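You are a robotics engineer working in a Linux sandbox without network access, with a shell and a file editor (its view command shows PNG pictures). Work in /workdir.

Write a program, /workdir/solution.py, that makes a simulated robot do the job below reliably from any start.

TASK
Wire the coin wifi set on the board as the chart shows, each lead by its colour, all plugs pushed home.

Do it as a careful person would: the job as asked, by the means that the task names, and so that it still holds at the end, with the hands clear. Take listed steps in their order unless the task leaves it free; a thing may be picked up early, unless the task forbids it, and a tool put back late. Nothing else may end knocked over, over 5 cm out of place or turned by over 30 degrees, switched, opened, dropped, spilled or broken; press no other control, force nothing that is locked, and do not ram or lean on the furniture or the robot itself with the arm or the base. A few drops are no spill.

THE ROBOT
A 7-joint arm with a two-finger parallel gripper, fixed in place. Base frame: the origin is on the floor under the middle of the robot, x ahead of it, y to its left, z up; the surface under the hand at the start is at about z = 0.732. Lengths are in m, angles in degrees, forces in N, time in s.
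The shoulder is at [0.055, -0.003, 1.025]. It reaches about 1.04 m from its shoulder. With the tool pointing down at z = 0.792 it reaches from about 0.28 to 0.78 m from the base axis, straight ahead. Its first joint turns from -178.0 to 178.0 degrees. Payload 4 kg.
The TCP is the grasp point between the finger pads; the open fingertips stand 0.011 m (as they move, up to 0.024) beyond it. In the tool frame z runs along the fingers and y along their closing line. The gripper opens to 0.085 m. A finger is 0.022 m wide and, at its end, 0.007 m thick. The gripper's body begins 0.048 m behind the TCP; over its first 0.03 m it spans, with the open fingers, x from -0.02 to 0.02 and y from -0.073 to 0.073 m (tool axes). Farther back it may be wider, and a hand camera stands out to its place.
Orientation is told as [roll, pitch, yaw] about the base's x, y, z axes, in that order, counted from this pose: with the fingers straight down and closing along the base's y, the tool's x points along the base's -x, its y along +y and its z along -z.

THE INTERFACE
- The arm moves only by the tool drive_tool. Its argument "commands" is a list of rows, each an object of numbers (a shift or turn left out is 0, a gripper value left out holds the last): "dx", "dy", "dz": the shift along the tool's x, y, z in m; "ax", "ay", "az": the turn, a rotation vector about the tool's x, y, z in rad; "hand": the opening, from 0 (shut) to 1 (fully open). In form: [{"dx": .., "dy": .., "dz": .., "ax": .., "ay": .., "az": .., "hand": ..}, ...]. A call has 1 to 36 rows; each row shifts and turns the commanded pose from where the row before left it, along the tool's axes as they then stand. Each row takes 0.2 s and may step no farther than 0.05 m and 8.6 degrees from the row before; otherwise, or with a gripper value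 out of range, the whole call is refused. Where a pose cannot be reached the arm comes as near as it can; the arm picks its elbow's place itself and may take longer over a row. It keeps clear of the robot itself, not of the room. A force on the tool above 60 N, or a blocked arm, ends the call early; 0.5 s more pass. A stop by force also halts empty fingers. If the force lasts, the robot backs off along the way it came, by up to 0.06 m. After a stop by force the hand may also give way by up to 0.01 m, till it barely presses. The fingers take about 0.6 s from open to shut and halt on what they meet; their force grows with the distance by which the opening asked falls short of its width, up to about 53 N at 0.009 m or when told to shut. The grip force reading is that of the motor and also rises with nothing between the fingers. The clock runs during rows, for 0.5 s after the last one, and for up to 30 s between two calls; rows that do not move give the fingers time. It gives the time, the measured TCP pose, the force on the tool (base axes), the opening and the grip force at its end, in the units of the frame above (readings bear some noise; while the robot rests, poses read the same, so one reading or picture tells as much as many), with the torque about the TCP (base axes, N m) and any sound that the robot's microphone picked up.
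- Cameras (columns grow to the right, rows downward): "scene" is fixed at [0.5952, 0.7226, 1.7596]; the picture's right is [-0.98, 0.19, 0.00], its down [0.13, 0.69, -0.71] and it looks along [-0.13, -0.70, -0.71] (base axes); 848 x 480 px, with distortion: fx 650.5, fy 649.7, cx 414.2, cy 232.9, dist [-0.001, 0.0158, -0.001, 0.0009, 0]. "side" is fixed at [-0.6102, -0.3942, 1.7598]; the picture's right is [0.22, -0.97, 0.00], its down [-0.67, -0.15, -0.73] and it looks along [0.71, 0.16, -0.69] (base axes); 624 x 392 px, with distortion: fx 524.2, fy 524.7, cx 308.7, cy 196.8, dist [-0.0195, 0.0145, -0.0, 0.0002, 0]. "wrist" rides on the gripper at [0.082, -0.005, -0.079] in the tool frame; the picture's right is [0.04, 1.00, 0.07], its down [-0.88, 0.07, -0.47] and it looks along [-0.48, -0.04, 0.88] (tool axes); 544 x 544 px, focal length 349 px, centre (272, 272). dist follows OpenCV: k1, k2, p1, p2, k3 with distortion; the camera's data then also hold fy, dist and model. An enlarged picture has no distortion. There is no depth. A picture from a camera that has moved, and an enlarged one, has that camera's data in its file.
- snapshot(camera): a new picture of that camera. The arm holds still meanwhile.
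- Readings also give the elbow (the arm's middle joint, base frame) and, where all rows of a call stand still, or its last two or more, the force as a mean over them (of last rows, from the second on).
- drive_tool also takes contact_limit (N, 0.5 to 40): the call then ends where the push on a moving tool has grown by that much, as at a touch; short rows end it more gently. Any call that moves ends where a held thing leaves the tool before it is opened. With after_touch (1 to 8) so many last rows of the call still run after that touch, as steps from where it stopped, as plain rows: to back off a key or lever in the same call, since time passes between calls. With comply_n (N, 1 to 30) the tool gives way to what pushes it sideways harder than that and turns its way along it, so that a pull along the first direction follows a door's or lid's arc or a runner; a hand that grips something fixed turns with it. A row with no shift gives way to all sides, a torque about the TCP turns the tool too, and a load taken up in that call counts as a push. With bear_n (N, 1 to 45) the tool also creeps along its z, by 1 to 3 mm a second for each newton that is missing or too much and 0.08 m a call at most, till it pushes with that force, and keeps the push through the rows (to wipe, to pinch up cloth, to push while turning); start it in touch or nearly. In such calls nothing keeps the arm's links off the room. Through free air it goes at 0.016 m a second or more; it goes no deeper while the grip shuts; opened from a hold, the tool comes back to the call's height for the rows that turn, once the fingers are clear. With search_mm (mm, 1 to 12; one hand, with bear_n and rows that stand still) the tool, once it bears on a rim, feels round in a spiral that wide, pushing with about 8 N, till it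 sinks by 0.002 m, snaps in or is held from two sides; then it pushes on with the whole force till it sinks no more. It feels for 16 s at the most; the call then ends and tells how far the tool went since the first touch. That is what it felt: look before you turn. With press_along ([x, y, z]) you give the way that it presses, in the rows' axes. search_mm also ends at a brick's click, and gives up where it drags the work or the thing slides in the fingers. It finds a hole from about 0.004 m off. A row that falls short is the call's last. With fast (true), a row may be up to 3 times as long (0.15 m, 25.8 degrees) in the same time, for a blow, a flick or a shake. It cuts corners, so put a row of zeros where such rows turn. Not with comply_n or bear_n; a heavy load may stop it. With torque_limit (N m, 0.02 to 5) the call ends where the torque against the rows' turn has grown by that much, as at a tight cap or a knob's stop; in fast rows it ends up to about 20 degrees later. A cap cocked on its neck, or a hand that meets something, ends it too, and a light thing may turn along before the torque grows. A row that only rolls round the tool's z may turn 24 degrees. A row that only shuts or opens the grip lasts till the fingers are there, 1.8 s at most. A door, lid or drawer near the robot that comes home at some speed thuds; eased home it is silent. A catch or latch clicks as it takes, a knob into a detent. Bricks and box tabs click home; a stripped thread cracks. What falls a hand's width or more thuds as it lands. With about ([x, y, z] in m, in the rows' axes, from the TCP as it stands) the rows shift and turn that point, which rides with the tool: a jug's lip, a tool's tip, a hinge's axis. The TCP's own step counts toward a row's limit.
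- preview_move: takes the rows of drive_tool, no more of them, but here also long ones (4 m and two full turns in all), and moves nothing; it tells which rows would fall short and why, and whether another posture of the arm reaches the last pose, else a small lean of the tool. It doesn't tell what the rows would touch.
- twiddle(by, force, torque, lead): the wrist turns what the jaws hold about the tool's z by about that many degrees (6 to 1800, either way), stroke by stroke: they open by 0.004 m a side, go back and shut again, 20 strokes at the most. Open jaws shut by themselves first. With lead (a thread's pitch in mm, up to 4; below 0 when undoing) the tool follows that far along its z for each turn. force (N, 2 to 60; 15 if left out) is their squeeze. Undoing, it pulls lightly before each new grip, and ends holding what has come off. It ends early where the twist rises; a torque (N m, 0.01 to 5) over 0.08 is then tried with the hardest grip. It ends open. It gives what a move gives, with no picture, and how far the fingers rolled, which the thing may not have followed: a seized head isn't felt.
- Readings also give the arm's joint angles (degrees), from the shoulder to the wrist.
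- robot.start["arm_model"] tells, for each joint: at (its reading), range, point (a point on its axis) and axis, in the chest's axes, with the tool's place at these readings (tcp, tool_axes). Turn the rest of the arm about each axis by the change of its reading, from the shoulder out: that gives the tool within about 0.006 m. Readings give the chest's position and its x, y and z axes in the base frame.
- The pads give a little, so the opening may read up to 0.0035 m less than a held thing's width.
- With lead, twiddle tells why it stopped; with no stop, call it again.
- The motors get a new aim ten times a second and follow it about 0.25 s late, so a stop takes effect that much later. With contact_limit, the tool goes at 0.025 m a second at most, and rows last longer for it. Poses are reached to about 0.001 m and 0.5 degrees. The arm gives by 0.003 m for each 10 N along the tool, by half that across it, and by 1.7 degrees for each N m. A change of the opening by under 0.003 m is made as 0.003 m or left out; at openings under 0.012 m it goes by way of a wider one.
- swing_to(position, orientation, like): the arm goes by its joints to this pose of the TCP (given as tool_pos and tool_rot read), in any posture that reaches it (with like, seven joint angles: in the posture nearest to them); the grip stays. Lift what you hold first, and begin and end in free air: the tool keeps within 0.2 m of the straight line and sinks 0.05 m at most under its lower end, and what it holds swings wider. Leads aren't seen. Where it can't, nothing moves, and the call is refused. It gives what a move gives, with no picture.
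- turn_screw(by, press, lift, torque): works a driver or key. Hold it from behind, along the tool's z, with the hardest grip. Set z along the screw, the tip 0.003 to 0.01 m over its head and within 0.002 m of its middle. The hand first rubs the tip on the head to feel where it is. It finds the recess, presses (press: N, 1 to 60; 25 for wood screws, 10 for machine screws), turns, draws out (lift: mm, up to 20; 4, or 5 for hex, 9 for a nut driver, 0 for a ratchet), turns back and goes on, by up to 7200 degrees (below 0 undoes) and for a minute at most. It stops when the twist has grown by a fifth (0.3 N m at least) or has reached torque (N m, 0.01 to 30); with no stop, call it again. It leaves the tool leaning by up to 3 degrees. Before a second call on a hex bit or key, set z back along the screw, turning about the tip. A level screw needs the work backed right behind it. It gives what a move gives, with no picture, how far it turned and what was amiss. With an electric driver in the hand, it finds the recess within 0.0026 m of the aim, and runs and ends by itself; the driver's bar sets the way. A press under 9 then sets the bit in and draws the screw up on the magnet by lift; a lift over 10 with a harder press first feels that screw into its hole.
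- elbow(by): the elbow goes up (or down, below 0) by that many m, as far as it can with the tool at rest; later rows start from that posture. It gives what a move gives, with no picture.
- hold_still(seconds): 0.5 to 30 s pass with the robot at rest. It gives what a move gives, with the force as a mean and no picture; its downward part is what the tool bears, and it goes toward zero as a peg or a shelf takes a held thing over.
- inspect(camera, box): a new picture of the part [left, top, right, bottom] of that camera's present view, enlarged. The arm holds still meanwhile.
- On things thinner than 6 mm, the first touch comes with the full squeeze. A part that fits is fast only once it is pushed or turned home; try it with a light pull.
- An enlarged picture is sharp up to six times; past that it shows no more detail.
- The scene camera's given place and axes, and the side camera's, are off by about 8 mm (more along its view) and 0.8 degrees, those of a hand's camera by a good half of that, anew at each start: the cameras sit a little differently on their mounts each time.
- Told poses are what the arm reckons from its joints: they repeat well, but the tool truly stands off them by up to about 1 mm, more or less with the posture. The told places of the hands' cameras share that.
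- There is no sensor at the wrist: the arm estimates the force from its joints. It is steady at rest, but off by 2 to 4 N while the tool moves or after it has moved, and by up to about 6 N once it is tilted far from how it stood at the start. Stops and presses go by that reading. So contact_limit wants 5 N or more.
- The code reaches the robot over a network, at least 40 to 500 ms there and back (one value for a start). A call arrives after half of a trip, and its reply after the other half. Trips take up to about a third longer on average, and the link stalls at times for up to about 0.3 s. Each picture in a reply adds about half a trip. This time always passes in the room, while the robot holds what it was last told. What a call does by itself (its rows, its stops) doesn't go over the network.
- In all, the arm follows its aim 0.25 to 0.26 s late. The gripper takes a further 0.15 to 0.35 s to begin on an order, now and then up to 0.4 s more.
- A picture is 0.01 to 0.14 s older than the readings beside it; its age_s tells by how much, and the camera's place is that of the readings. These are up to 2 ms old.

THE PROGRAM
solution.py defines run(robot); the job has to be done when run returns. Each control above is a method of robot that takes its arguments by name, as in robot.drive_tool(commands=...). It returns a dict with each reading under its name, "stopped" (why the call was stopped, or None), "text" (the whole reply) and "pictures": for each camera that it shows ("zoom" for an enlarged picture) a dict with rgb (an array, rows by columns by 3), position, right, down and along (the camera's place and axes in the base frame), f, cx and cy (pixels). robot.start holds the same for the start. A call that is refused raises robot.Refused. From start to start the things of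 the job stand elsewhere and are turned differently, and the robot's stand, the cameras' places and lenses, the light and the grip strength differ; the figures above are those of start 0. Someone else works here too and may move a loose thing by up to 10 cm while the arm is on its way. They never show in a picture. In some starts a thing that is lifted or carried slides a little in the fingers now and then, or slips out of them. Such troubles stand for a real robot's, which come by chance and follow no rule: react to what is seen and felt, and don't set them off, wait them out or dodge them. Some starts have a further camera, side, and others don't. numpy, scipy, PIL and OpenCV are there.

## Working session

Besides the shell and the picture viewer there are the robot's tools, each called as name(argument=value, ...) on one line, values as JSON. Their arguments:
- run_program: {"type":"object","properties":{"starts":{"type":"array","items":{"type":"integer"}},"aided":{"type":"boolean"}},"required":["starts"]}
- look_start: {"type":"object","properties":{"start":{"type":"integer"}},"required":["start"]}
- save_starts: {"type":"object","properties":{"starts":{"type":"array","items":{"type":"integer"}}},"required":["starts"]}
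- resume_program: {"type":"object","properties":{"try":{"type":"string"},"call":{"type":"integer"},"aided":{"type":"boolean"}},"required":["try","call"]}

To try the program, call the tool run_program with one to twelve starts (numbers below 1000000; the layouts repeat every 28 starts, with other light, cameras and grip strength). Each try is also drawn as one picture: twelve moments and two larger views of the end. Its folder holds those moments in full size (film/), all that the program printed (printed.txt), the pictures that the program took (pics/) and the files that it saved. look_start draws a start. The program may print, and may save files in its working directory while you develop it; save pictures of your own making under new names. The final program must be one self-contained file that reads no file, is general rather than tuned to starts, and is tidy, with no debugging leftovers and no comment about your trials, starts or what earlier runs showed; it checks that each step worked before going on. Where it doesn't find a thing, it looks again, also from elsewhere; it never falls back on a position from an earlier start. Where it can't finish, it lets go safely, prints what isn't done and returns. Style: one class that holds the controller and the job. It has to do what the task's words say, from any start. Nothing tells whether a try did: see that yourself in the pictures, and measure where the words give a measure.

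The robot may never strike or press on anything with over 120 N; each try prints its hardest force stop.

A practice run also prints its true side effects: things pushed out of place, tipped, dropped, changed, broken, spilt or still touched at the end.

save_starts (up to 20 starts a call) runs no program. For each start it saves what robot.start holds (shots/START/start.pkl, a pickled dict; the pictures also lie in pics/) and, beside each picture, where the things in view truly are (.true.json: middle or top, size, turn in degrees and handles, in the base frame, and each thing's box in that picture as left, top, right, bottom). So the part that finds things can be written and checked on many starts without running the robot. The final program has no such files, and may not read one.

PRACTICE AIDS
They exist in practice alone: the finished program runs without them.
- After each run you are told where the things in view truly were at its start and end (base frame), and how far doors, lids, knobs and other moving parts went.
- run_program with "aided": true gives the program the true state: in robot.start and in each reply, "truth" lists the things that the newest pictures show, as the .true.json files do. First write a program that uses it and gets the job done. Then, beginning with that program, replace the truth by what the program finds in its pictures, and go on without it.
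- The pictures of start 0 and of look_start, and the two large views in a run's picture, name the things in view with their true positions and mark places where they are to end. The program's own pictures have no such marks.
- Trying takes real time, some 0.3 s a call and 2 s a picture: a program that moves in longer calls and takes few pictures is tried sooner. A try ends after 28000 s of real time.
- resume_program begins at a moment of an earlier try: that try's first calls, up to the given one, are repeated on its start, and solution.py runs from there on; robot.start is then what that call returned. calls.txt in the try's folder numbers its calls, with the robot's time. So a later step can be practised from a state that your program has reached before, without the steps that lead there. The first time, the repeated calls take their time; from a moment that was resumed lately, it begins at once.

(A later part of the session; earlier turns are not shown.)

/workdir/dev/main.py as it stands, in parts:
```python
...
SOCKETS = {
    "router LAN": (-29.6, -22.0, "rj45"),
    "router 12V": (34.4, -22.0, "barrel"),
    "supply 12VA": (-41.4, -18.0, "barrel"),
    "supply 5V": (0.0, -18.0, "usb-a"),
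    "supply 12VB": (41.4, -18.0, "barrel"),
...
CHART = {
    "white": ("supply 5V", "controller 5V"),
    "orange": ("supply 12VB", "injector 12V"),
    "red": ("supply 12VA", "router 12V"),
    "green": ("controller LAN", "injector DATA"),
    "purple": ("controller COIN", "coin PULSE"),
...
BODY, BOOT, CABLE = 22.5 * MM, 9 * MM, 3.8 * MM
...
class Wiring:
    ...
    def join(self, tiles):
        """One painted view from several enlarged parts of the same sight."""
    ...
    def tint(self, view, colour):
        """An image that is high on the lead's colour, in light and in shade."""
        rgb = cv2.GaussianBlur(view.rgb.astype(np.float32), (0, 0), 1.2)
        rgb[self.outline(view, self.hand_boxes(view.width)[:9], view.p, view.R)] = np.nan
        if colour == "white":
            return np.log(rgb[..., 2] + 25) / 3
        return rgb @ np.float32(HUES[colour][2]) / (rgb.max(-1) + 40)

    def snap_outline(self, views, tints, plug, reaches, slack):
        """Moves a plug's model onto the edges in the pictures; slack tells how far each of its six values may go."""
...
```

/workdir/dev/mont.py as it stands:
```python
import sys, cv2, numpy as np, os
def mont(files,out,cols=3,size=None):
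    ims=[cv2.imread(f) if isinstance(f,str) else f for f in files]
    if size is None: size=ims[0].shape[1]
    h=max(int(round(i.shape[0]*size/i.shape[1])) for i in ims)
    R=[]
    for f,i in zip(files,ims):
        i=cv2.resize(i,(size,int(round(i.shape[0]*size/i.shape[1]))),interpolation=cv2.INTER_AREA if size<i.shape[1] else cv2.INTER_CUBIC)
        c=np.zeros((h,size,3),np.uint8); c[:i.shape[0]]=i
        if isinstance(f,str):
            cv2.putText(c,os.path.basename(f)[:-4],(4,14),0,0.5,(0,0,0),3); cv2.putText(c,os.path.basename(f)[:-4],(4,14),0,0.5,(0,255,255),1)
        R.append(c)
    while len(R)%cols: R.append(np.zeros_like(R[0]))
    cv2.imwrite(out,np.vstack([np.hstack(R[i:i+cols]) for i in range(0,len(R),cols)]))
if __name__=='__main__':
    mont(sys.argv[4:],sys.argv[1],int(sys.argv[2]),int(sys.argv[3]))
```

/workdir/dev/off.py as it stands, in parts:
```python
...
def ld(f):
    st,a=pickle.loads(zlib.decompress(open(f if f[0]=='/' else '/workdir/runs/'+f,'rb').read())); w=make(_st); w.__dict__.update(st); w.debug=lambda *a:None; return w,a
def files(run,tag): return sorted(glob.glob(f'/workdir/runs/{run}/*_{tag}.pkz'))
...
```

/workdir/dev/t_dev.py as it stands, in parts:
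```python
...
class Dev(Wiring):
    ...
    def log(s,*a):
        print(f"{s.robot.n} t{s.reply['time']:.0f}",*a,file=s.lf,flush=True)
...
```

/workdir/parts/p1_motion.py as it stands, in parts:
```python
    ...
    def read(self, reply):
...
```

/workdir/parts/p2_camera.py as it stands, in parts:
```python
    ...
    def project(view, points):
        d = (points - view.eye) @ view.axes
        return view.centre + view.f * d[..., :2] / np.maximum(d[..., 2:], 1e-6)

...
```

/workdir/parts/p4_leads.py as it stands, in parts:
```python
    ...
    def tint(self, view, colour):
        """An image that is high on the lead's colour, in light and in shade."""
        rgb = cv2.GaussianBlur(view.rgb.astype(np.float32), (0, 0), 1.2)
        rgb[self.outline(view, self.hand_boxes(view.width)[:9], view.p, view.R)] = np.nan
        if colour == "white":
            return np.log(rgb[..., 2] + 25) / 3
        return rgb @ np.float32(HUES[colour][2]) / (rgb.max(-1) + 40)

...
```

```bash
cd /workdir && cat dev/t_dev.py b.sh lg dev/off.py; ls runs; nproc; free -g; df -h /workdir | tail -1
```

```text
import pickle, time, traceback, zlib
cv2.setNumThreads(1)
np.set_printoptions(suppress=True, linewidth=220, precision=1)
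PAL = dict(white=(255,255,255),orange=(0,140,255),red=(0,0,255),green=(0,255,0),purple=(255,0,200),yellow=(0,255,255),blue=(255,80,0))
class Counter:
    def __init__(s, robot): s.r=robot; s.n=0; s.start=robot.start; s.Refused=robot.Refused; s.log=None; s.truth=[]
    def __getattr__(s, name):
        def f(**kw):
            s.n+=1
            try: o=getattr(s.r,name)(**kw)
            except s.Refused as e:
                s.log('REFUSED',name,str(e)[:150]); raise
            if name!='preview_move':
                if o.get('stopped') and 'contact_limit' not in kw: s.log('STOP',name,o['stopped'][:150],o.get('joint angles'))
                for k in o:
                    if 'reach' in k: s.log('REACH',o[k],o.get('joint angles'))
                    if 'heard' in k: s.log('heard',name,o[k])
                if o.get('truth'): s.truth=o['truth']
                if name=='elbow': s.log('elbow',s.j,o.get('joint angles'))
                s.j=o.get('joint angles')
            elif 'fall short' in o['text']: s.log('preview',o['text'][:260].replace('\n',' '))
            return o
        return f
class Dev(Wiring):
    def __init__(s, robot):
        s.t0=time.time(); s.lf=open('log.txt','w'); r=Counter(robot); r.log=s.log; super().__init__(r)
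    def log(s,*a):
        print(f"{s.robot.n} t{s.reply['time']:.0f}",*a,file=s.lf,flush=True)
    def dump(s,tag,*a):
        st={k:v for k,v in vars(s).items() if k not in('robot','lf','reply','t0')}
        open(f'{s.robot.n:04d}_{tag}.pkz','wb').write(zlib.compress(pickle.dumps((st,a)),1))
    def flat(s,v):
        if not hasattr(v,'tiles'): return v.rgb[:,:,::-1].copy()
        n=len(v.layers['red']); im=np.zeros((n,n,3),np.uint8)
        for t in v.tiles:
            w=cv2.warpAffine(t.rgb[:,:,::-1],np.c_[np.eye(2)*v.f/t.f,v.centre-t.centre*v.f/t.f],(n,n)); im=np.where(im.any(-1,keepdims=True),im,w)
        return im
    def draw(s,v,p,im=None,col=(0,0,0)):
        im=s.flat(v) if im is None else im
        for x in s.project(v,s.silhouette(v,p)[0]): cv2.circle(im,tuple((x*4).astype(int).tolist()),5,col,-1,cv2.LINE_AA,2)
        h=cv2.convexHull(s.project(v,p.middle+s.scale*s.shapes[p.kind][3]@p.axes.T).astype(np.int32)); cv2.polylines(im,[h],True,col,1)
        return im
    def save(s,tag,ims): cv2.imwrite(f'{s.robot.n:04d}_{tag}.jpg',np.hstack(ims))
    def pl(s,p): return f"{p.colour} {p.kind} {s.local(p.middle)*1000} yaw {heading(p.axis@s.axes):.0f} pitch {np.degrees(np.arcsin(p.axis[2])):.0f}"+(f" roll {np.degrees(np.arcsin(p.axes[2,1])):.0f} fit {p.fit:.2f}" if hasattr(p,'fit') else f" score {p.score:.2f}")
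    def tr(s,p):
        ce=p.middle+p.axis*(PLUGS[p.kind][5]-9)/2000*s.scale
        for t in s.robot.truth:
            if t['name']==p.colour+' plug' and np.linalg.norm(t['centre']-ce)<0.03:
                return f" TRUE err {(ce-t['centre'])@p.axes*1000} yaw {(heading(p.axis)-t['yaw']-90+180)%360-180:.1f} tilt {np.degrees(np.arcsin(p.axis[2]))+90-t['tilt']:.1f} ({t['tilt']})"
        return ''
    def debug(s,tag,*a):
        try: s.dbg(tag,*a)
        except Exception: s.log('DEBUG FAIL',tag,traceback.format_exc())
    def dbg(s,tag,*a):
        if tag=='survey':
            V,L,P=a; s.log(tag,len(V),' | '.join(s.pl(p) for p in P)); s.dump(tag,*a); ims=[]
            for v in V[1::2]:
                im=s.flat(v)
                for p in P:
                    u,w=s.project(v,np.array([p.middle+.02*p.axis,p.middle+0.045*p.axis])).astype(int).tolist(); cv2.arrowedLine(im,u,w,(255,255,0),2)
                ims.append(im[:660])
            s.save(tag,ims)
        elif tag=='measure':
            V,p,pairs=a; s.log(tag,s.pl(p),s.tr(p),[float(round(q.cost,1)) for q in pairs]); s.save(tag,[s.draw(v,p) for v in V]); s.dump(tag,*a)
        elif tag=='plan':
            p,so,L,O,o=a; s.dump(tag,p,so,L,o)
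            s.log(tag,so,len(O),f'NONE best {O[0].cost if O else 9:.1f}' if o is None else f"cost {o.cost:.2f} slant {o.hold.slant:.0f} clutter {o.hold.clutter:.1f} open {o.hold.opening*1000:.0f} room {o.hold.room*1000:.1f} edge {o.hold.edgewise} rolls {np.array(o.rolls)} swerve {o.swerve} cam {'B' if o.hold.R[:,0]@p.axis<0 else 'A'} yz {o.hold.R[2,1]:.2f}")
        elif tag=='pre':
            v,seen,p=a; s.log(tag,f'{seen.fit:.2f}',(seen.middle-p.middle)@p.axes*1000,s.joints); s.save(tag,[s.draw(v,seen)])
        elif tag=='grip':
            h,held=a; s.log(tag,f'w {s.width*1000:.1f} gap {h.gap*1000:.1f} dp',(s.p-h.p)*1000,s.force)
        elif tag=='hand':
            v,p,h=a; s.log(tag,f'{p.fit:.2f} w {s.width*1000:.1f}',((p.middle-s.p)@s.R-h.middle)@h.axes*1000,np.degrees(Rotation.from_matrix(h.axes.T@s.R.T@p.axes).as_rotvec()),s.tr(p),s.joints.round(),s.force); s.save(tag,[s.draw(v,p)]); s.dump(tag,*a)
        elif tag=='search':
            d,f,m=a; s.log(tag,f'depth {d*1000:.1f}',f@s.axes,m@s.axes*1000,{k:v for k,v in s.reply.items() if k not in s.robot.start and k not in('heard','truth','force mean')},s.reply['stopped'])
        elif tag=='pinch':
            p,g=a; s.log(tag,f'cost {p.cost:.1f} w {s.width*1000:.1f}',s.local(p.middle)*1000,'span',round(p.span,3),'goal',s.local(g.middle)*1000,round(heading(g.axis@s.axes)),round(g.cost,1))
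        elif tag=='check': s.dump(tag,*a)
        elif tag=='press':
            d,l,m=a; s.log(tag,' '.join(f'{x*1000:.1f}:{y:.0f}' for x,y in zip(d,l)),m@s.axes*1000)
        elif tag in('seated','setback'):
            s.log(tag.upper(),*a); s.dump('state'); s.scene(tag)
        else: s.log(tag,*a)
    def scene(s,tag):
        v=s.view(s.robot.start['pictures']['scene']) if 'scene' in s.robot.start['pictures'] else s.sc
        s.sc=v
        q=s.project(v,np.array([s.place(x,y,z) for x in(-.37,.4) for y in(-.25,.06) for z in (0,.12)])); h,w=v.rgb.shape[:2]
        box=[int(x) for x in np.r_[np.maximum(q.min(0),0),np.minimum(q.max(0),[w,h])]]
        s.save(tag,[s.robot.inspect(camera='scene',box=box)['pictures']['zoom']['rgb'][:,:,::-1]])
    def find_board(s):
        ok=super().find_board(); s.log('board',ok,s.origin*1000,heading(s.axes[:,0]),s.scale,s.mount*1000); s.dump('state'); return ok
def run(robot):
    d=Dev(robot)
    try:
        with contextlib.redirect_stdout(open('out.txt','w')): d.work()
    except Exception:
        d.log(traceback.format_exc()); print(traceback.format_exc()[-300:])
    import resource; d.log('END',len(d.seated),f'wall {time.time()-d.t0:.0f} cpu {time.process_time():.0f} MB',resource.getrusage(0).ru_maxrss//1024); print('seated',len(d.seated),'pops',d.sounds.count('pop'))
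#!/bin/sh
cd /workdir; cat parts/p*.py dev/t_dev.py "$@" > solution.py && python3 -m py_compile solution.py && (python3 -m pyflakes solution.py 2>/dev/null | head)
#!/bin/bash
# lg run from to
awk -v a=$2 -v b=$3 '$1+0>=a && $1+0<=b' /workdir/runs/$1/log.txt | grep -v "STOP drive_tool stopped in row [0-9]*: it sank" | sed -E 's/ t[0-9]+//; s/ +/ /g; s/\[ /[/g; s/\. / /g; s/stopped in row//; s/; the commanded pose is now the measured one//; s/ \(the readings are from after the stop\)//; s/ \(1 is at the shoulder\)//' | cut -c1-${4:-190}
import sys,os,glob,pickle,time,types
sys.path.insert(0,'/workdir/dev')
import numpy as np,cv2
from mont import mont
np.set_printoptions(suppress=True,linewidth=200,precision=3)
src=''.join(open(f).read() for f in sorted(glob.glob('/workdir/parts/p*.py')))
open('/workdir/dev/main.py','w').write(src)
from main import *
def make(start):
    r=types.SimpleNamespace(start=start); return Wiring(r)
PAL=dict(white=(255,255,255),orange=(0,140,255),red=(0,0,255),green=(0,255,0),purple=(255,0,200),yellow=(0,255,255),blue=(255,80,0))
def loadd(i):
    D=pickle.load(open(f'/workdir/dev/d{i}.pkl','rb')); w=make(D['start']); w.__dict__.update(D['state']); return w,D
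def maskim(v):
    im=(cv2.resize(flat(v),v.layers['red'].shape).mean(-1,keepdims=True).repeat(3,-1)*0.35).astype(np.uint8)
    for c,m in v.layers.items(): im[m>150]=PAL[c]
    return im
def drawplug(w,v,p,im=None):
    im=v.rgb[:,:,::-1].copy() if im is None else im
    for x in w.project(v,w.silhouette(v,p)[0]): cv2.circle(im,tuple((x*4).astype(int)),5,(0,0,0),-1,cv2.LINE_AA,2)
    h=cv2.convexHull(w.project(v,p.middle+w.scale*w.shapes[p.kind][3]@p.axes.T).astype(np.int32)); cv2.polylines(im,[h],True,(0,0,255),1)
    return im
def flat(v):
    if not hasattr(v,'tiles'): return v.rgb[:,:,::-1].copy()
    n=len(v.layers['red']); im=np.zeros((n,n,3),np.uint8)
    for t in v.tiles:
        w=cv2.warpAffine(t.rgb[:,:,::-1],np.c_[np.eye(2)*v.f/t.f,v.centre-t.centre*v.f/t.f],(n,n)); im=np.where(im.any(-1,keepdims=True),im,w)
    return im
import zlib
_st=pickle.load(open('/workdir/shots/0/start.pkl','rb'))
def ld(f):
    st,a=pickle.loads(zlib.decompress(open(f if f[0]=='/' else '/workdir/runs/'+f,'rb').read())); w=make(_st); w.__dict__.update(st); w.debug=lambda *a:None; return w,a
def files(run,tag): return sorted(glob.glob(f'/workdir/runs/{run}/*_{tag}.pkz'))
def cloud(w,p,L,r=0.05,n=300):
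    ims=[]
    a=unit(p.axis*[1,1,0]); A=np.stack([a,np.cross(Z,a),Z],1)
    for k in (1,2):
        im=np.full((n if k==1 else n//2,n,3),60,np.uint8); c0=np.array([n/2,len(im)/2+(k-1)*40])
        for c,P in L.items():
            q=(P-p.middle)@A; q=q[(abs(q)<r).all(1)]
            for x in (c0+q[:,[0,k]]*[1,-1]*n/2/r).astype(int): cv2.circle(im,tuple(x.tolist()),1,PAL[c],-1)
        for part in w.shapes[p.kind]:
            q=(w.scale*part@p.axes.T)@A; cv2.polylines(im,[cv2.convexHull((c0+q[:,[0,k]]*[1,-1]*n/2/r).astype(np.int32))],True,(0,0,0),1)
        ims.append(im)
    return np.vstack(ims)
import json
def pic(w,run,n):
    f=glob.glob(f'/workdir/runs/{run}/pics/{n:03d}_*.png')[0]; j=json.load(open(f[:-3]+'json')); j={k:np.array(v) if isinstance(v,list) else v for k,v in j.items()}
    j['rgb']=cv2.imread(f)[:,:,::-1].copy(); return w.view(j,w.mount)
def ortho(w,V,x=(-0.42,0.5),y=(-0.32,0.08),px=0.0012,z=0.003):
    xs=np.arange(*x,px); ys=np.arange(y[1],y[0],-px)
    P=w.origin+xs[None,:,None]*w.axes[:,0]+ys[:,None,None]*w.axes[:,1]+z*Z
    out=np.zeros(P.shape,np.uint8); best=np.full(P.shape[:2],9.)
    for v in V:
        for t in getattr(v,'tiles',[v]):
            c,ins=w.sample(t.rgb,w.project(t,P)); h=w.sample(w.outline(t,w.hand_boxes(t.width)[:9],t.p,t.R).astype(np.uint8),w.project(t,P))[0]
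            d=np.linalg.norm((P-t.eye)[...,:2],axis=-1); m=ins&(h==0)&(d<best); out[m]=c[m][:,::-1]; best[m]=d[m]
    return out
003_start0
004_start0
005_start0
006_start0
007_start1
007_start12
007_start15
007_start17
007_start2
007_start20
008_start0
008_start2
009_start0
009_start1
009_start12
009_start15
009_start20
009_start3
009_start4
009_start5
2
               total        used        free      shared  buff/cache   available
Mem:               3           0           3           0           0           3
Swap:              0           0           0
/dev/vda        252G  7.7G   74G  10% /
```

View /workdir/start0/pics/000_scene.png

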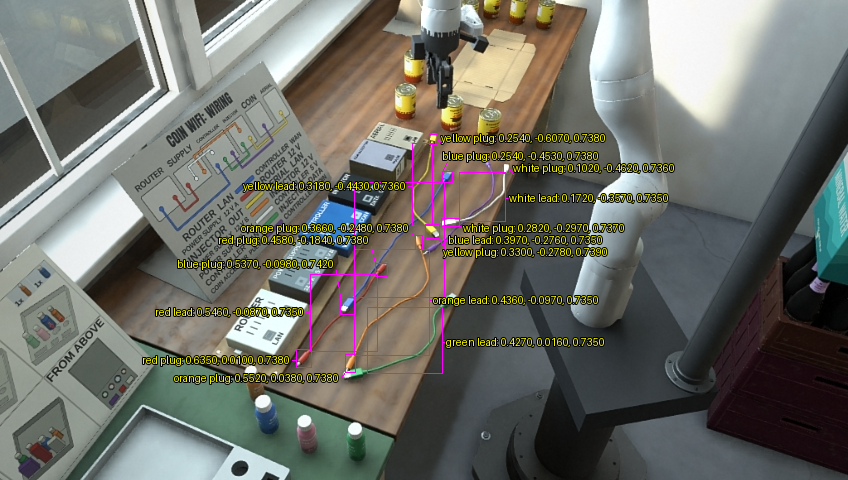

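```bash
cd /workdir && for r in 008_start0 008_start2 009_start0 009_start1 009_start12 009_start15 009_start20 009_start3 009_start4 009_start5; do echo $r $(tail -1 runs/$r/log.txt); done; ls runs/009_start3 | grep -v pkz | grep -E "seated|png" | tr '\n' ' '
```

```text
008_start0 [1297 t1619 w1685 c93] END 12
008_start2 [1258 t1339 w1416 c82] END 13
009_start0 1263 t1921 END 14 wall 2648 cpu 87 MB 288
009_start1 2704 t3913 END 7 wall 6098 cpu 224 MB 294
009_start12 1570 t1975 END 13 wall 2049 cpu 122 MB 290
009_start15 1412 t2464 END 13 wall 2762 cpu 107 MB 292
009_start20 1549 t2317 END 11 wall 1956 cpu 127 MB 287
009_start3 883 t1056 END 14 wall 958 cpu 63 MB 283
009_start4 1553 t2025 END 12 wall 1798 cpu 113 MB 286
009_start5 2027 t2916 END 8 wall 2519 cpu 179 MB 290
0116_seated.jpg 0160_seated.jpg 0256_seated.jpg 0334_seated.jpg 0387_seated.jpg 0438_seated.jpg 0489_seated.jpg 0539_seated.jpg 0587_seated.jpg 0641_seated.jpg 0693_seated.jpg 0746_seated.jpg 0798_seated.jpg 0847_seated.jpg film.png 
```

```bash
cd /workdir && python3 dev/mont.py pics/a.png 4 480 runs/009_start3/*_seated.jpg && ./lg 009_start3 0 900 | head -60
```

```text
50 board True [458.9 -502.6 729.2] -138.03462190960414 1.0052281451665035 [-5.3 0.9 -11.9 -1.1 1.2 5.3]
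78 survey 7 white usb-c [366.7 -140.5 5.7] yaw 11 pitch -0 score 1.00 | white usb-a [136.2 -211.9 6.1] yaw 176 pitch -4 score 0.98
88 measure white usb-a [135.1 -211.3 5.2] yaw 174 pitch -0 roll -4 fit 0.42 TRUE err [-0.6 -0.8 0.3] yaw -0.1 tilt 0.5 (89) [2.3, 1.0]
89 plan supply 5V 23 cost 0.13 slant 50 clutter 0.0 open 25 room 1.8 edge False rolls [-72.1 -9.7] swerve 0 cam B yz 0.00
95 pre 0.71 [-0 0.5 0 ] [-91 56.8 1.3 81.8 -33.3 71.7 -32.7]
101 grip w 15.6 gap 15.8 dp [-0 -0 -0.6] [1.5 1.4 -1.7]
102 hand 0.67 w 15.6 [-0 0.2 -0.3] [-0 -0.5 -0 ] TRUE err [-1.3 0 0.3] yaw -0.1 tilt 1.1 (89) [-91 60 2 81 -34 70 -32.] [1.5 1.4 -1.7]
106 hand 0.43 w 16.1 [0 -0.1 -0 ] [0 -0.7 0 ] TRUE err [-1.5 -0.3 -0.5] yaw -12.8 tilt -0.4 (1) [-50 47 -25 120 -35 -43 32.] [1.3 -0.7 1.7]
111 heard drive_tool snap
111 search depth 9.2 [0.9 -1.1 2.7] [-1 -0.3 -17.3] {'mean force': [-1.35, 0.54, 16.91], "joints allow a turn about the tool's z of": [290.0, -310.0], 'the tool went since the first touch': 
115 SEATED supply 5V
128 survey 3 white usb-c [10.3 -113.6 19.1] yaw -88 pitch -43 score 0.93
137 measure white usb-c [10.2 -113 15.8] yaw -86 pitch -49 roll 12 fit 0.49 TRUE err [-0.7 0.2 -0.8] yaw 16.7 tilt 0.6 (40) [0.0]
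138 plan controller 5V 121 cost 0.14 slant 45 clutter 0.0 open 21 room 13.8 edge False rolls [-5.1 0.9] swerve 0 cam B yz 0.21
143 pre 0.50 [-0 -0.1 0 ] [-35.2 44.3 16.2 94.2 2.6 39.3 -13.4]
146 grip w 12.4 gap 12.3 dp [0.4 -0.1 -0.2] [0.9 -1.5 0.2]
147 hand 0.32 w 12.4 [0.1 0 0.1] [0 0.2 0 ] TRUE err [-0.2 -0.6 -0 ] yaw 14.2 tilt 0.4 (40) [-36 47 16 95 2 36 -13.] [0.9 -1.5 0.2]
150 hand 0.20 w 12.4 [0 0.2 -0.1] [-0 0 0.] TRUE err [-0.2 -0.4 -0.4] yaw 44.5 tilt -0.9 (1) [-50 45 -0 113 2 -22 -1.] [-0.4 0.9 0.2]
154 heard drive_tool snap
154 search depth 6.2 [1.3 -3.5 4.7] [-0.7 -1 -13.5] {'mean force': [-1.08, 0.82, 14.25], "joints allow a turn about the tool's z of": [310.0, -310.0], 'the tool went since the first touch': 
159 SEATED controller 5V
180 survey 5 orange barrel [-345.5 -238.3 7.5] yaw 164 pitch -1 score 0.92 | orange barrel [-397.2 8.3 12.2] yaw 131 pitch -67 score 0.69
208 survey 7 orange barrel [-344.9 -238.2 7.4] yaw 164 pitch -0 score 0.93 | orange barrel [-216.7 -249.2 3.2] yaw -12 pitch -18 score 0.53
218 measure orange barrel [-214.2 -249.7 1.4] yaw -5 pitch 3 roll 0 fit 0.14 [2.4, 1.8]
227 measure orange barrel [-345.8 -238.8 6.2] yaw 169 pitch -4 roll -2 fit 0.67 TRUE err [0.1 -0.8 -0.6] yaw -0.2 tilt -0.6 (87) [2.4, 1.8]
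228 plan supply 12VB 66 cost 0.31 slant 50 clutter 0.0 open 20 room 2.2 edge False rolls [-137.4 -5.8] swerve 0 cam B yz 0.00
236 pre 0.85 [0.4 0.3 0 ] [-26.4 43.1 6.2 120.2 -95.1 35.5 -29.7]
243 grip w 10.8 gap 11.1 dp [0.4 0.5 -1 ] [1.2 -0.2 -1.6]
244 hand 0.60 w 10.8 [-0.1 0 -0.3] [0 -0.8 0 ] TRUE err [1.3 0.2 0.2] yaw -0.5 tilt -0.1 (87) [-26 47 6 120 -100 36 -24.] [1.2 -0.2 -1.6]
248 hand 0.61 w 10.8 [-0.1 0.1 -0.2] [0 -0.5 -0 ] TRUE err [1.2 -0.3 -0.8] yaw -37.5 tilt -0.5 (1) [-2 57 56 123 -148 44 115.] [0.5 -1 0.5]
250 heard drive_tool snap
250 search depth 11.2 [1.6 -0.8 5.1] [-0.6 -1.6 -17.9] {'mean force': [0.03, 0.97, 16.86], "joints allow a turn about the tool's z of": [320.0, -130.0], 'the tool went since the first touch'
255 SEATED supply 12VB
268 survey 3 orange barrel [82.9 -243.3 6.6] yaw -40 pitch -32 score 0.61
296 survey 7 orange barrel [80.5 -237.3 9.4] yaw -61 pitch -10 score 0.76
305 measure orange barrel [80 -236.8 8 ] yaw -61 pitch -14 roll -2 fit 0.74 TRUE err [0.3 -0 -0.8] yaw 49.9 tilt -0.4 (76) [0.5]
306 plan injector 12V 195 cost 0.50 slant 50 clutter 0.1 open 20 room 5.7 edge False rolls [44.5 14.3] swerve 0 cam B yz 0.00
314 pre 0.90 [0.2 -0.2 0 ] [-47.6 49.6 10.5 88.5 7.6 63.4 32.2]
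320 grip w 10.8 gap 11.1 dp [0.4 -0.1 -0.4] [0.1 0.8 -1.7]
321 hand 0.54 w 10.8 [0.2 0.2 0.8] [0 0.2 -0 ] TRUE err [-0.2 0 -0.3] yaw 45.9 tilt 0.2 (75) [-48 52 10 89 7 60 32.] [0.1 0.8 -1.7]
324 hand 0.57 w 10.8 [0.1 0.1 0.5] [0 0.1 -0 ] TRUE err [-0.5 -0.3 -0.2] yaw 96.3 tilt -0.6 (1) [-93 55 -35 109 -5 -23 40.] [1.2 -2.9 1.2]
329 heard drive_tool snap
329 search depth 10.0 [-0.2 -2.1 1.8] [0.2 -0.1 -17.3] {'mean force': [-0.15, 1.77, 16.26], "joints allow a turn about the tool's z of": [320.0, -300.0], 'the tool went since the first touch
333 SEATED injector 12V
346 survey 3 red barrel [-216.1 -116.3 6.7] yaw -176 pitch 3 score 1.00 | red barrel [41.7 -91.9 7.1] yaw 19 pitch 2 score 1.00
355 measure red barrel [-215.5 -116.4 6.3] yaw -175 pitch 0 roll -3 fit 0.87 TRUE err [-0.2 -0.9 0.5] yaw 0.3 tilt 0.2 (90) [1.1, 1.5]
356 plan supply 12VA 29 cost 0.58 slant 65 clutter 0.0 open 20 room 1.7 edge False rolls [-102.1 -39.3] swerve -25 cam B yz 0.00
365 pre 0.94 [-0.2 0.2 -0 ] [-56.8 53 -21.1 86.2 -12.6 43.9 -79.7]
370 grip w 10.8 gap 11.1 dp [-0.6 0.3 -0.5] [1.1 -0.9 -1.9]
371 hand 0.53 w 10.8 [0.1 -0.1 0.2] [-0 -0 -0.] TRUE err [0.5 -0.4 -0.2] yaw -0.0 tilt 0.4 (90) [-57 55 -21 87 -13 41 -79.] [1.1 -0.9 -1.9]
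374 elbow [29.4, 79.5, 67.2, 108.0, 14.1, -2.5, -99.5] [18.3, 65.2, 44.2, 107.8, -77.2, -23.1, 3.3]
376 hand 0.48 w 10.8 [0.1 0.3 0.3] [0 0.4 -0 ] TRUE err [0.9 0.2 0.5] yaw -108.6 tilt -0.8 (1) [18 65 44 108 -77 -23 3.] [3.4 -4 3.2]
381 heard drive_tool snap
381 search depth 12.0 [1.3 -1.3 5.1] [-0.2 1.3 -19.8] {'mean force': [0.53, -0.26, 16.89], "joints allow a turn about the tool's z of": [180.0, -180.0], 'the tool went since the first touch'
386 SEATED supply 12VA
399 survey 3 red barrel [-32.3 -82.8 17.5] yaw -63 pitch -38 score 0.91
408 measure red barrel [-32.7 -81.9 15.8] yaw -61 pitch -46 roll 1 fit 0.88 TRUE err [0.6 -0 0.5] yaw 10.8 tilt -0.1 (44) [0.0]
409 plan router 12V 168 cost 0.13 slant 55 clutter 0.0 open 20 room 4.3 edge False rolls [29.8 -19.5] swerve 0 cam B yz 0.00
417 pre 0.92 [-0 -0.2 -0.1] [-61.9 44.9 -15.6 93.2 9.5 34 25.1]
423 grip w 10.8 gap 11.1 dp [0.1 -0.1 0.1] [2 -1.4 -2.5]
```

View /workdir/pics/a.png

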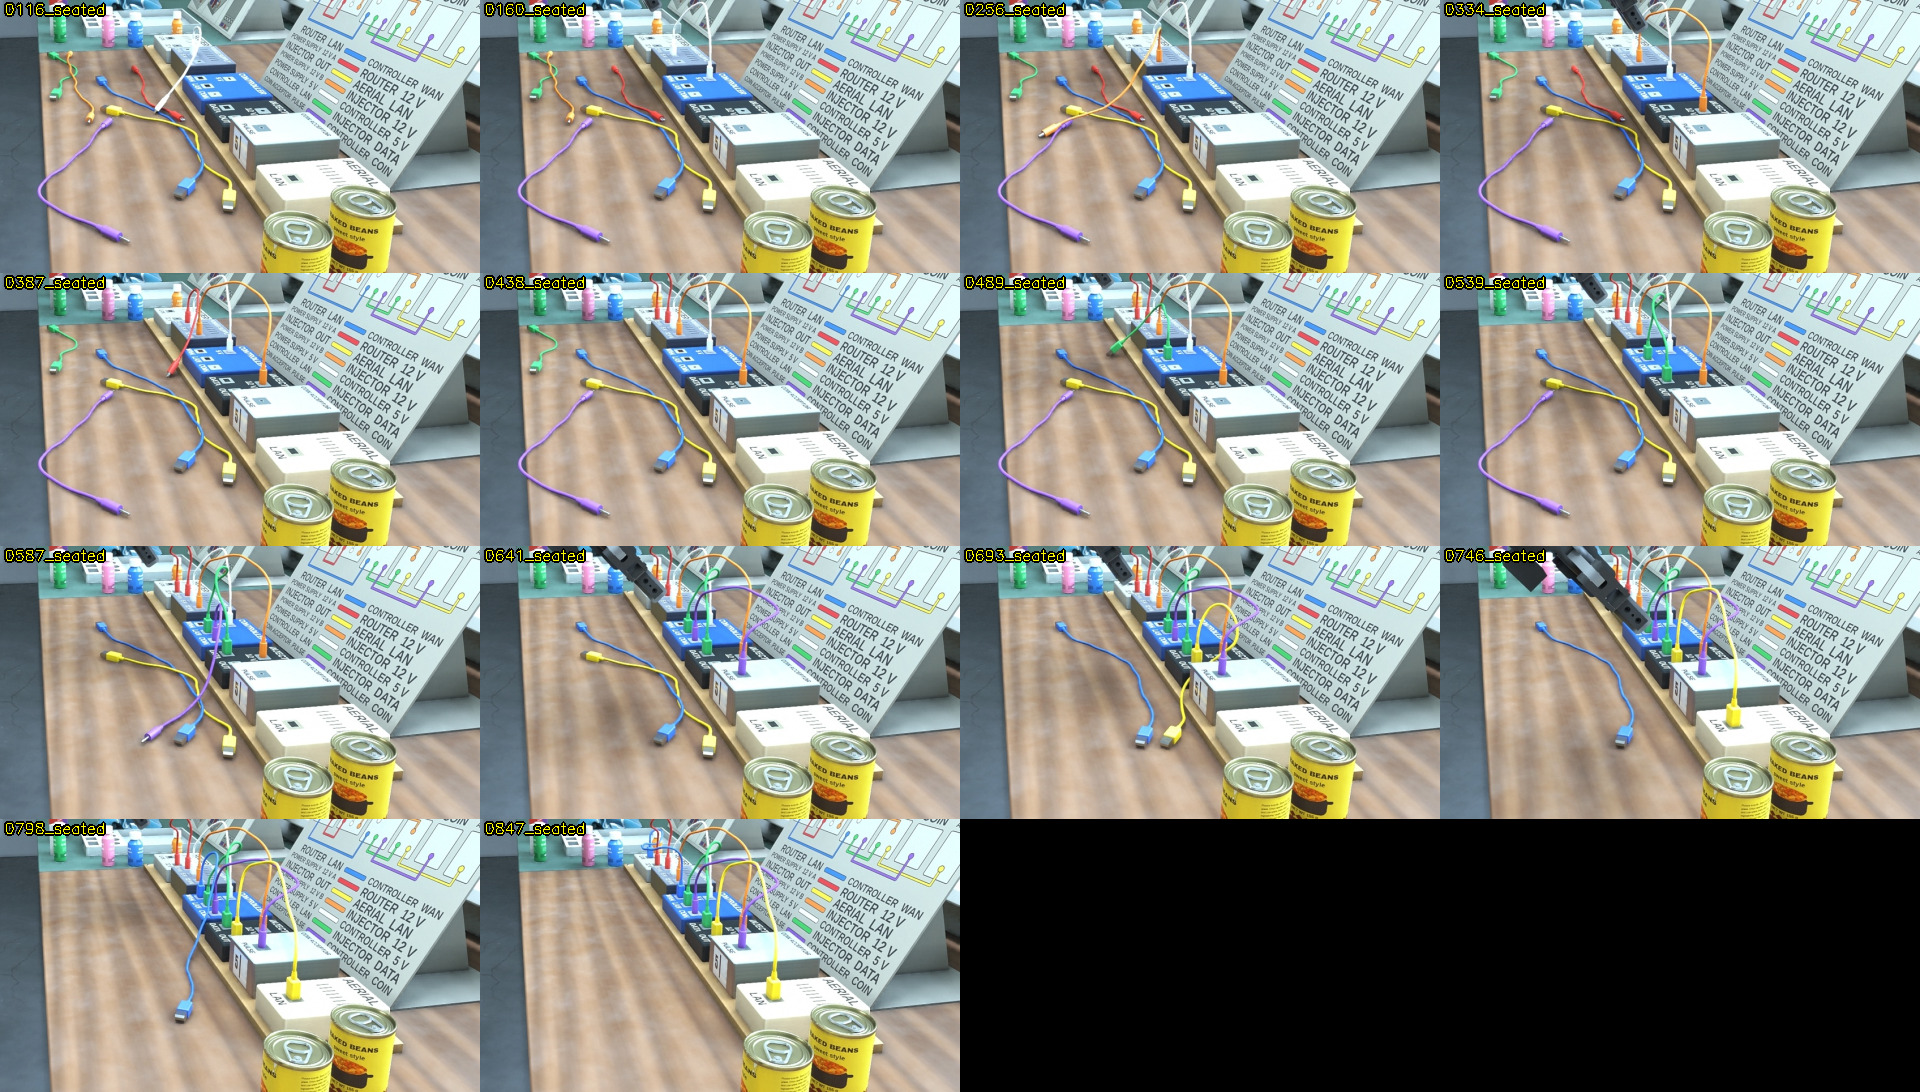

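```bash
cd /workdir && cat > dev/o_chk.py <<'E'
from off import *
for f in sorted(glob.glob('/workdir/runs/'+sys.argv[1]+'/*_check.pkz')):
    w,(V,)=ld(f); out=[]
    for c,ss in CHART.items():
        for s in ss:
            n=s.split()[0]
            if n not in V: continue
            axes=np.stack([-Z,w.axes[:,0],-w.axes[:,1]],1)
            p=Record(colour=c,kind=SOCKETS[s][2],middle=w.sockets[s]+BODY*w.scale/2*Z,axes=axes)
            T=[w.tint(v,c) for v in V[n]]
            q=w.snap_outline(V[n],T,p,(4,3,2,1.2,0.8,0.8),np.array([9,1,1,.02,.02,.02]))
            d=(q.middle-p.middle)@axes*1000
            out.append(f"{'*' if s not in w.seated else ' '}{c[:2]} {q.fit:.2f} {d[0]:+.1f} {np.hypot(*d[1:]):.1f}")
    print(f.split('/')[-2][4:],'|'.join(out))
E
python3 dev/o_chk.py '009*'
```

```text
start0  wh 0.19 +0.0 0.4| or 0.02 -3.6 0.2| re 0.66 +0.1 0.3| re 0.64 -0.2 0.5| bl 0.67 -0.4 0.6
start0  wh 0.05 +0.0 0.2| or 0.02 -2.9 0.1| gr 0.42 +0.5 0.4| gr 0.48 +0.3 0.2| pu 0.36 +1.2 0.3| ye 0.52 -0.1 0.1| bl 0.33 +1.1 0.4
start0  pu 0.33 -0.2 0.5| ye 0.51 -0.1 0.6
start1  wh 0.13 -0.8 0.3| or 0.54 -0.3 0.5|*re 0.01 -3.5 0.1|*re 0.01 -1.9 0.1| bl 0.67 -0.2 0.5
start1 *wh 0.02 +1.0 0.1| or 0.54 -0.1 0.8|*gr 0.03 -5.6 0.2|*gr 0.02 -7.1 0.1| pu 0.47 -0.2 0.2| ye 0.47 -0.5 0.5|*bl 0.06 -5.3 0.2
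start1 *pu 0.00 -1.9 0.0| ye 0.43 -0.2 0.5
start12  wh 0.13 -0.5 0.2| or 0.57 -1.5 1.0| re 0.75 -0.1 0.2| re 0.71 -0.3 0.1| bl 0.65 -0.3 0.1
start12 *wh 0.02 +1.6 0.1| or 0.44 -0.7 1.1| gr 0.38 -2.6 0.4| gr 0.52 -1.2 0.5| pu 0.43 -0.1 0.4| ye 0.58 -1.0 0.3| bl 0.36 -0.6 0.3
start12  pu 0.69 +0.0 0.4| ye 0.59 -0.9 0.7
start15 *wh 0.13 +4.4 0.8| or 0.59 -0.1 0.5| re 0.71 -0.5 0.3| re 0.52 +0.6 0.6| bl 0.71 +0.7 0.3
start15  wh 0.13 +0.6 0.8| or 0.65 -0.1 0.4| gr 0.35 -1.4 0.4| gr 0.34 -1.1 0.3| pu 0.50 +0.3 0.5| ye 0.43 -1.1 0.6| bl 0.38 +0.1 0.5
start15  pu 0.33 +1.8 1.2| ye 0.47 +0.8 0.6
start20  wh 0.13 +0.3 0.3| or 0.37 -0.1 1.0| re 0.57 +0.2 0.4| re 0.51 -0.1 0.4| bl 0.58 +0.3 0.1
start20 *wh 0.01 -0.4 0.0| or 0.64 -0.5 0.2| gr 0.61 -0.5 0.0|*gr 0.02 -1.5 0.1| pu 0.29 -0.5 0.2| ye 0.59 -0.8 0.3|*bl 0.07 -10.8 1.2
start20  pu 0.72 +0.8 0.3| ye 0.61 +1.0 0.3
start3  wh 0.16 -0.5 0.3| or 0.73 -0.6 0.6| re 0.66 -0.1 0.5| re 0.60 -0.3 0.6| bl 0.67 -0.5 0.7
start3  wh 0.09 -0.2 0.2| or 0.64 -0.3 0.2| gr 0.65 -0.3 0.4| gr 0.57 -0.8 0.2| pu 0.41 -0.2 0.3| ye 0.62 -0.6 0.2| bl 0.41 -0.3 0.3
start3  pu 0.73 +0.3 0.1| ye 0.72 +0.1 0.5
start4  wh 0.14 -0.3 0.3| or 0.03 -7.0 0.6| re 0.00 -1.9 0.0| re 0.61 +0.9 0.5| bl 0.62 +1.0 0.4
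start4 *wh 0.02 -5.2 0.1| or 0.46 -1.5 0.3|*gr 0.02 -4.8 0.1| gr 0.39 -0.4 0.5| pu 0.20 -0.7 0.2| ye 0.58 -0.7 0.2| bl 0.34 -1.1 0.2
start4  pu 0.53 +0.6 0.4| ye 0.54 -0.1 0.2
start5  wh 0.32 -0.5 0.3| or 0.64 +0.2 0.2| re 0.62 -0.1 0.2| re 0.78 +0.7 0.4|*bl 0.03 -3.4 0.2
start5 *wh 0.03 -2.3 0.1|*or 0.02 -4.4 0.1| gr 0.49 -0.8 0.6|*gr 0.01 -8.2 0.2| pu 0.57 -0.6 0.4| ye 0.54 -0.7 0.3|*bl 0.07 -6.5 0.6
start5 *pu 0.01 -1.3 0.0| ye 0.52 -0.7 0.6
```

```bash
cd /workdir && cat > dev/o_chk2.py <<'E'
from off import *
ims=[]
for r in sys.argv[1:]:
  row=[]
  for f in files(r,'check'):
    w,(V,)=ld(f)
    for s in CHART['white']:
        n=s.split()[0]
        if n not in V: continue
        for v in V[n]:
            u=w.project(v,w.sockets[s]+0.013*Z); row.append(cv2.resize(cv2.getRectSubPix(v.rgb[:,:,::-1].copy(),(220,220),tuple(u.tolist())),(220,220)))
  ims.append(np.hstack(row))
cv2.imwrite('/workdir/pics/a.png',np.vstack(ims))
E
python3 dev/o_chk2.py 009_start0 009_start3 009_start15 009_start12
```

```text
(no output)
```

View /workdir/pics/a.png

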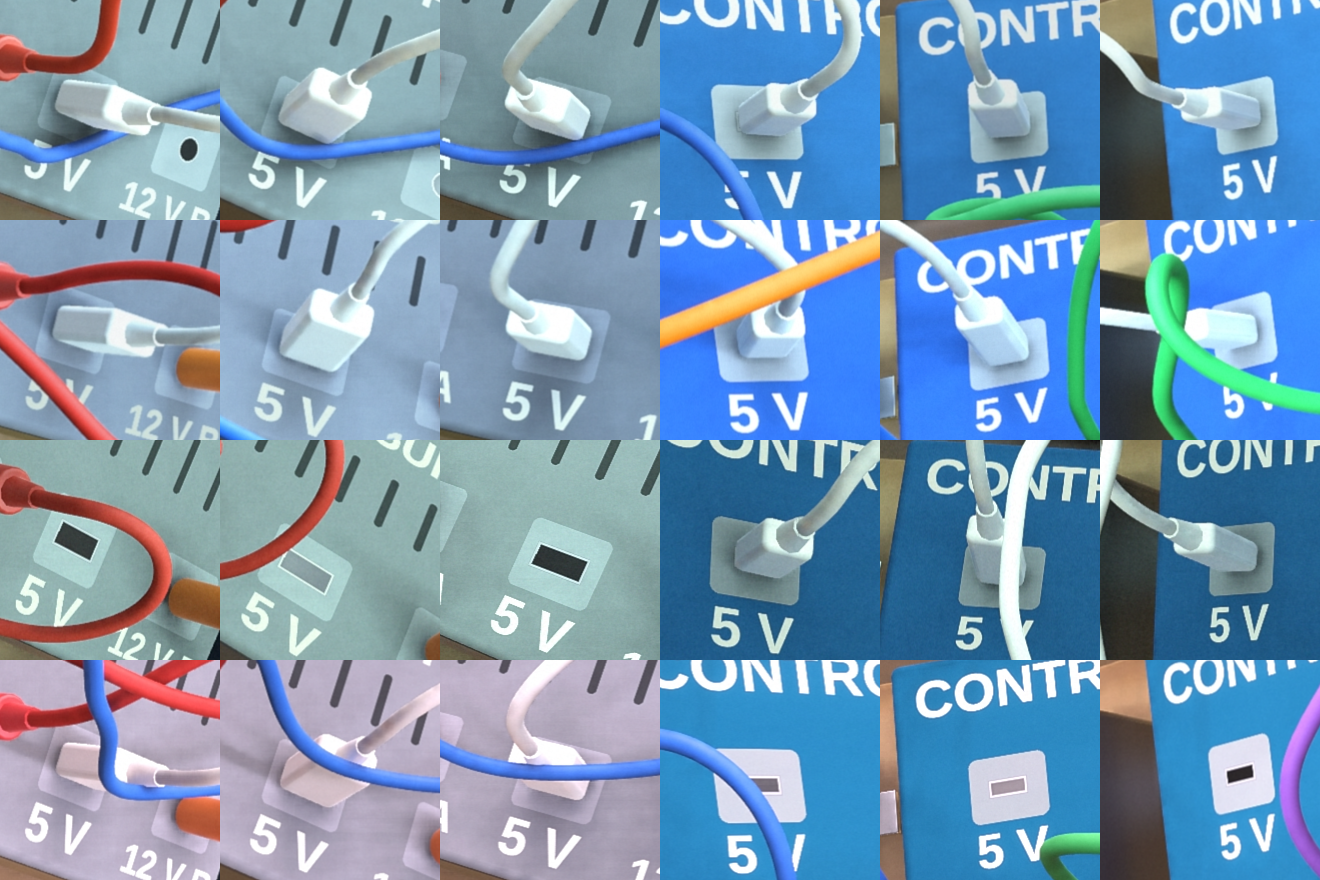

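```bash
cd /workdir && python3 - <<'E'
import re
f='parts/p4_leads.py'; s=open(f).read()
s=s.replace("return np.log(rgb[..., 2] + 25) / 3","return np.log(rgb.min(-1) + 25) / 3")
open(f,'w').write(s)
E
cat > dev/o_chk.py <<'E'
from off import *
for r in sorted(glob.glob('/workdir/runs/'+sys.argv[1])):
  out=[]
  for f in sorted(glob.glob(r+'/*_check.pkz')):
    w,(V,)=ld(f)
    for c,ss in CHART.items():
        if c not in sys.argv[2:]: continue
        for s in ss:
            n=s.split()[0]
            if n not in V: continue
            axes=np.stack([-Z,w.axes[:,0],-w.axes[:,1]],1)
            p=Record(colour=c,kind=SOCKETS[s][2],middle=w.sockets[s]+BODY*w.scale/2*Z,axes=axes)
            T=[w.tint(v,c)*(3 if c=='white' else 1) for v in V[n]]
            q=w.snap_outline(V[n],T,p,(2,1.2,0.8,0.8),np.array([2,1,1,.02,.02,.02]))
            d=(q.middle-p.middle)@axes*1000
            out.append(f"{'*' if s not in w.seated else ' '}{c[:2]} {q.fit:.2f} {d[0]:+.1f} {np.hypot(*d[1:]):.1f}")
  print(r.split('/')[-1],'|'.join(out))
E
python3 dev/o_chk.py '00[89]*' white green purple
```

```text
008_start0 
008_start2 
009_start0  wh 0.59 -0.8 1.3| wh 0.26 +0.6 0.8| gr 0.42 +0.4 0.3| gr 0.48 +0.2 0.2| pu 0.36 +0.9 0.3| pu 0.33 -0.2 0.5
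009_start1  wh 0.49 -0.8 0.3|*wh 0.10 +0.2 0.1|*gr 0.02 +0.3 0.2|*gr 0.01 -0.1 0.0| pu 0.46 -0.2 0.2|*pu 0.01 -0.0 0.0
009_start12  wh 0.46 -0.4 0.3|*wh 0.10 +0.4 0.1| gr 0.38 -2.1 0.5| gr 0.52 -1.1 0.5| pu 0.43 -0.1 0.4| pu 0.69 +0.0 0.4
009_start15 *wh 0.12 -0.5 0.5| wh 0.37 +0.4 0.9| gr 0.35 -1.2 0.4| gr 0.34 -0.9 0.3| pu 0.51 +0.3 0.5| pu 0.34 +0.9 1.2
009_start20  wh 0.44 +0.0 0.3|*wh 0.13 -0.3 0.2| gr 0.61 -0.5 0.0|*gr 0.01 -0.2 0.0| pu 0.29 -0.4 0.2| pu 0.72 +0.7 0.3
009_start3  wh 0.61 -0.7 0.5| wh 0.42 -0.7 0.5| gr 0.65 -0.3 0.4| gr 0.56 -0.7 0.2| pu 0.41 -0.2 0.3| pu 0.72 +0.3 0.1
009_start4  wh 0.45 -0.2 0.4|*wh 0.12 +0.1 0.4|*gr 0.01 -0.1 0.1| gr 0.39 -0.4 0.5| pu 0.20 -0.6 0.2| pu 0.52 +0.5 0.4
009_start5  wh 0.59 -0.4 0.3|*wh 0.12 +0.1 0.3| gr 0.49 -0.8 0.6|*gr 0.01 -0.0 0.0| pu 0.57 -0.5 0.4|*pu 0.01 +0.0 0.0
```

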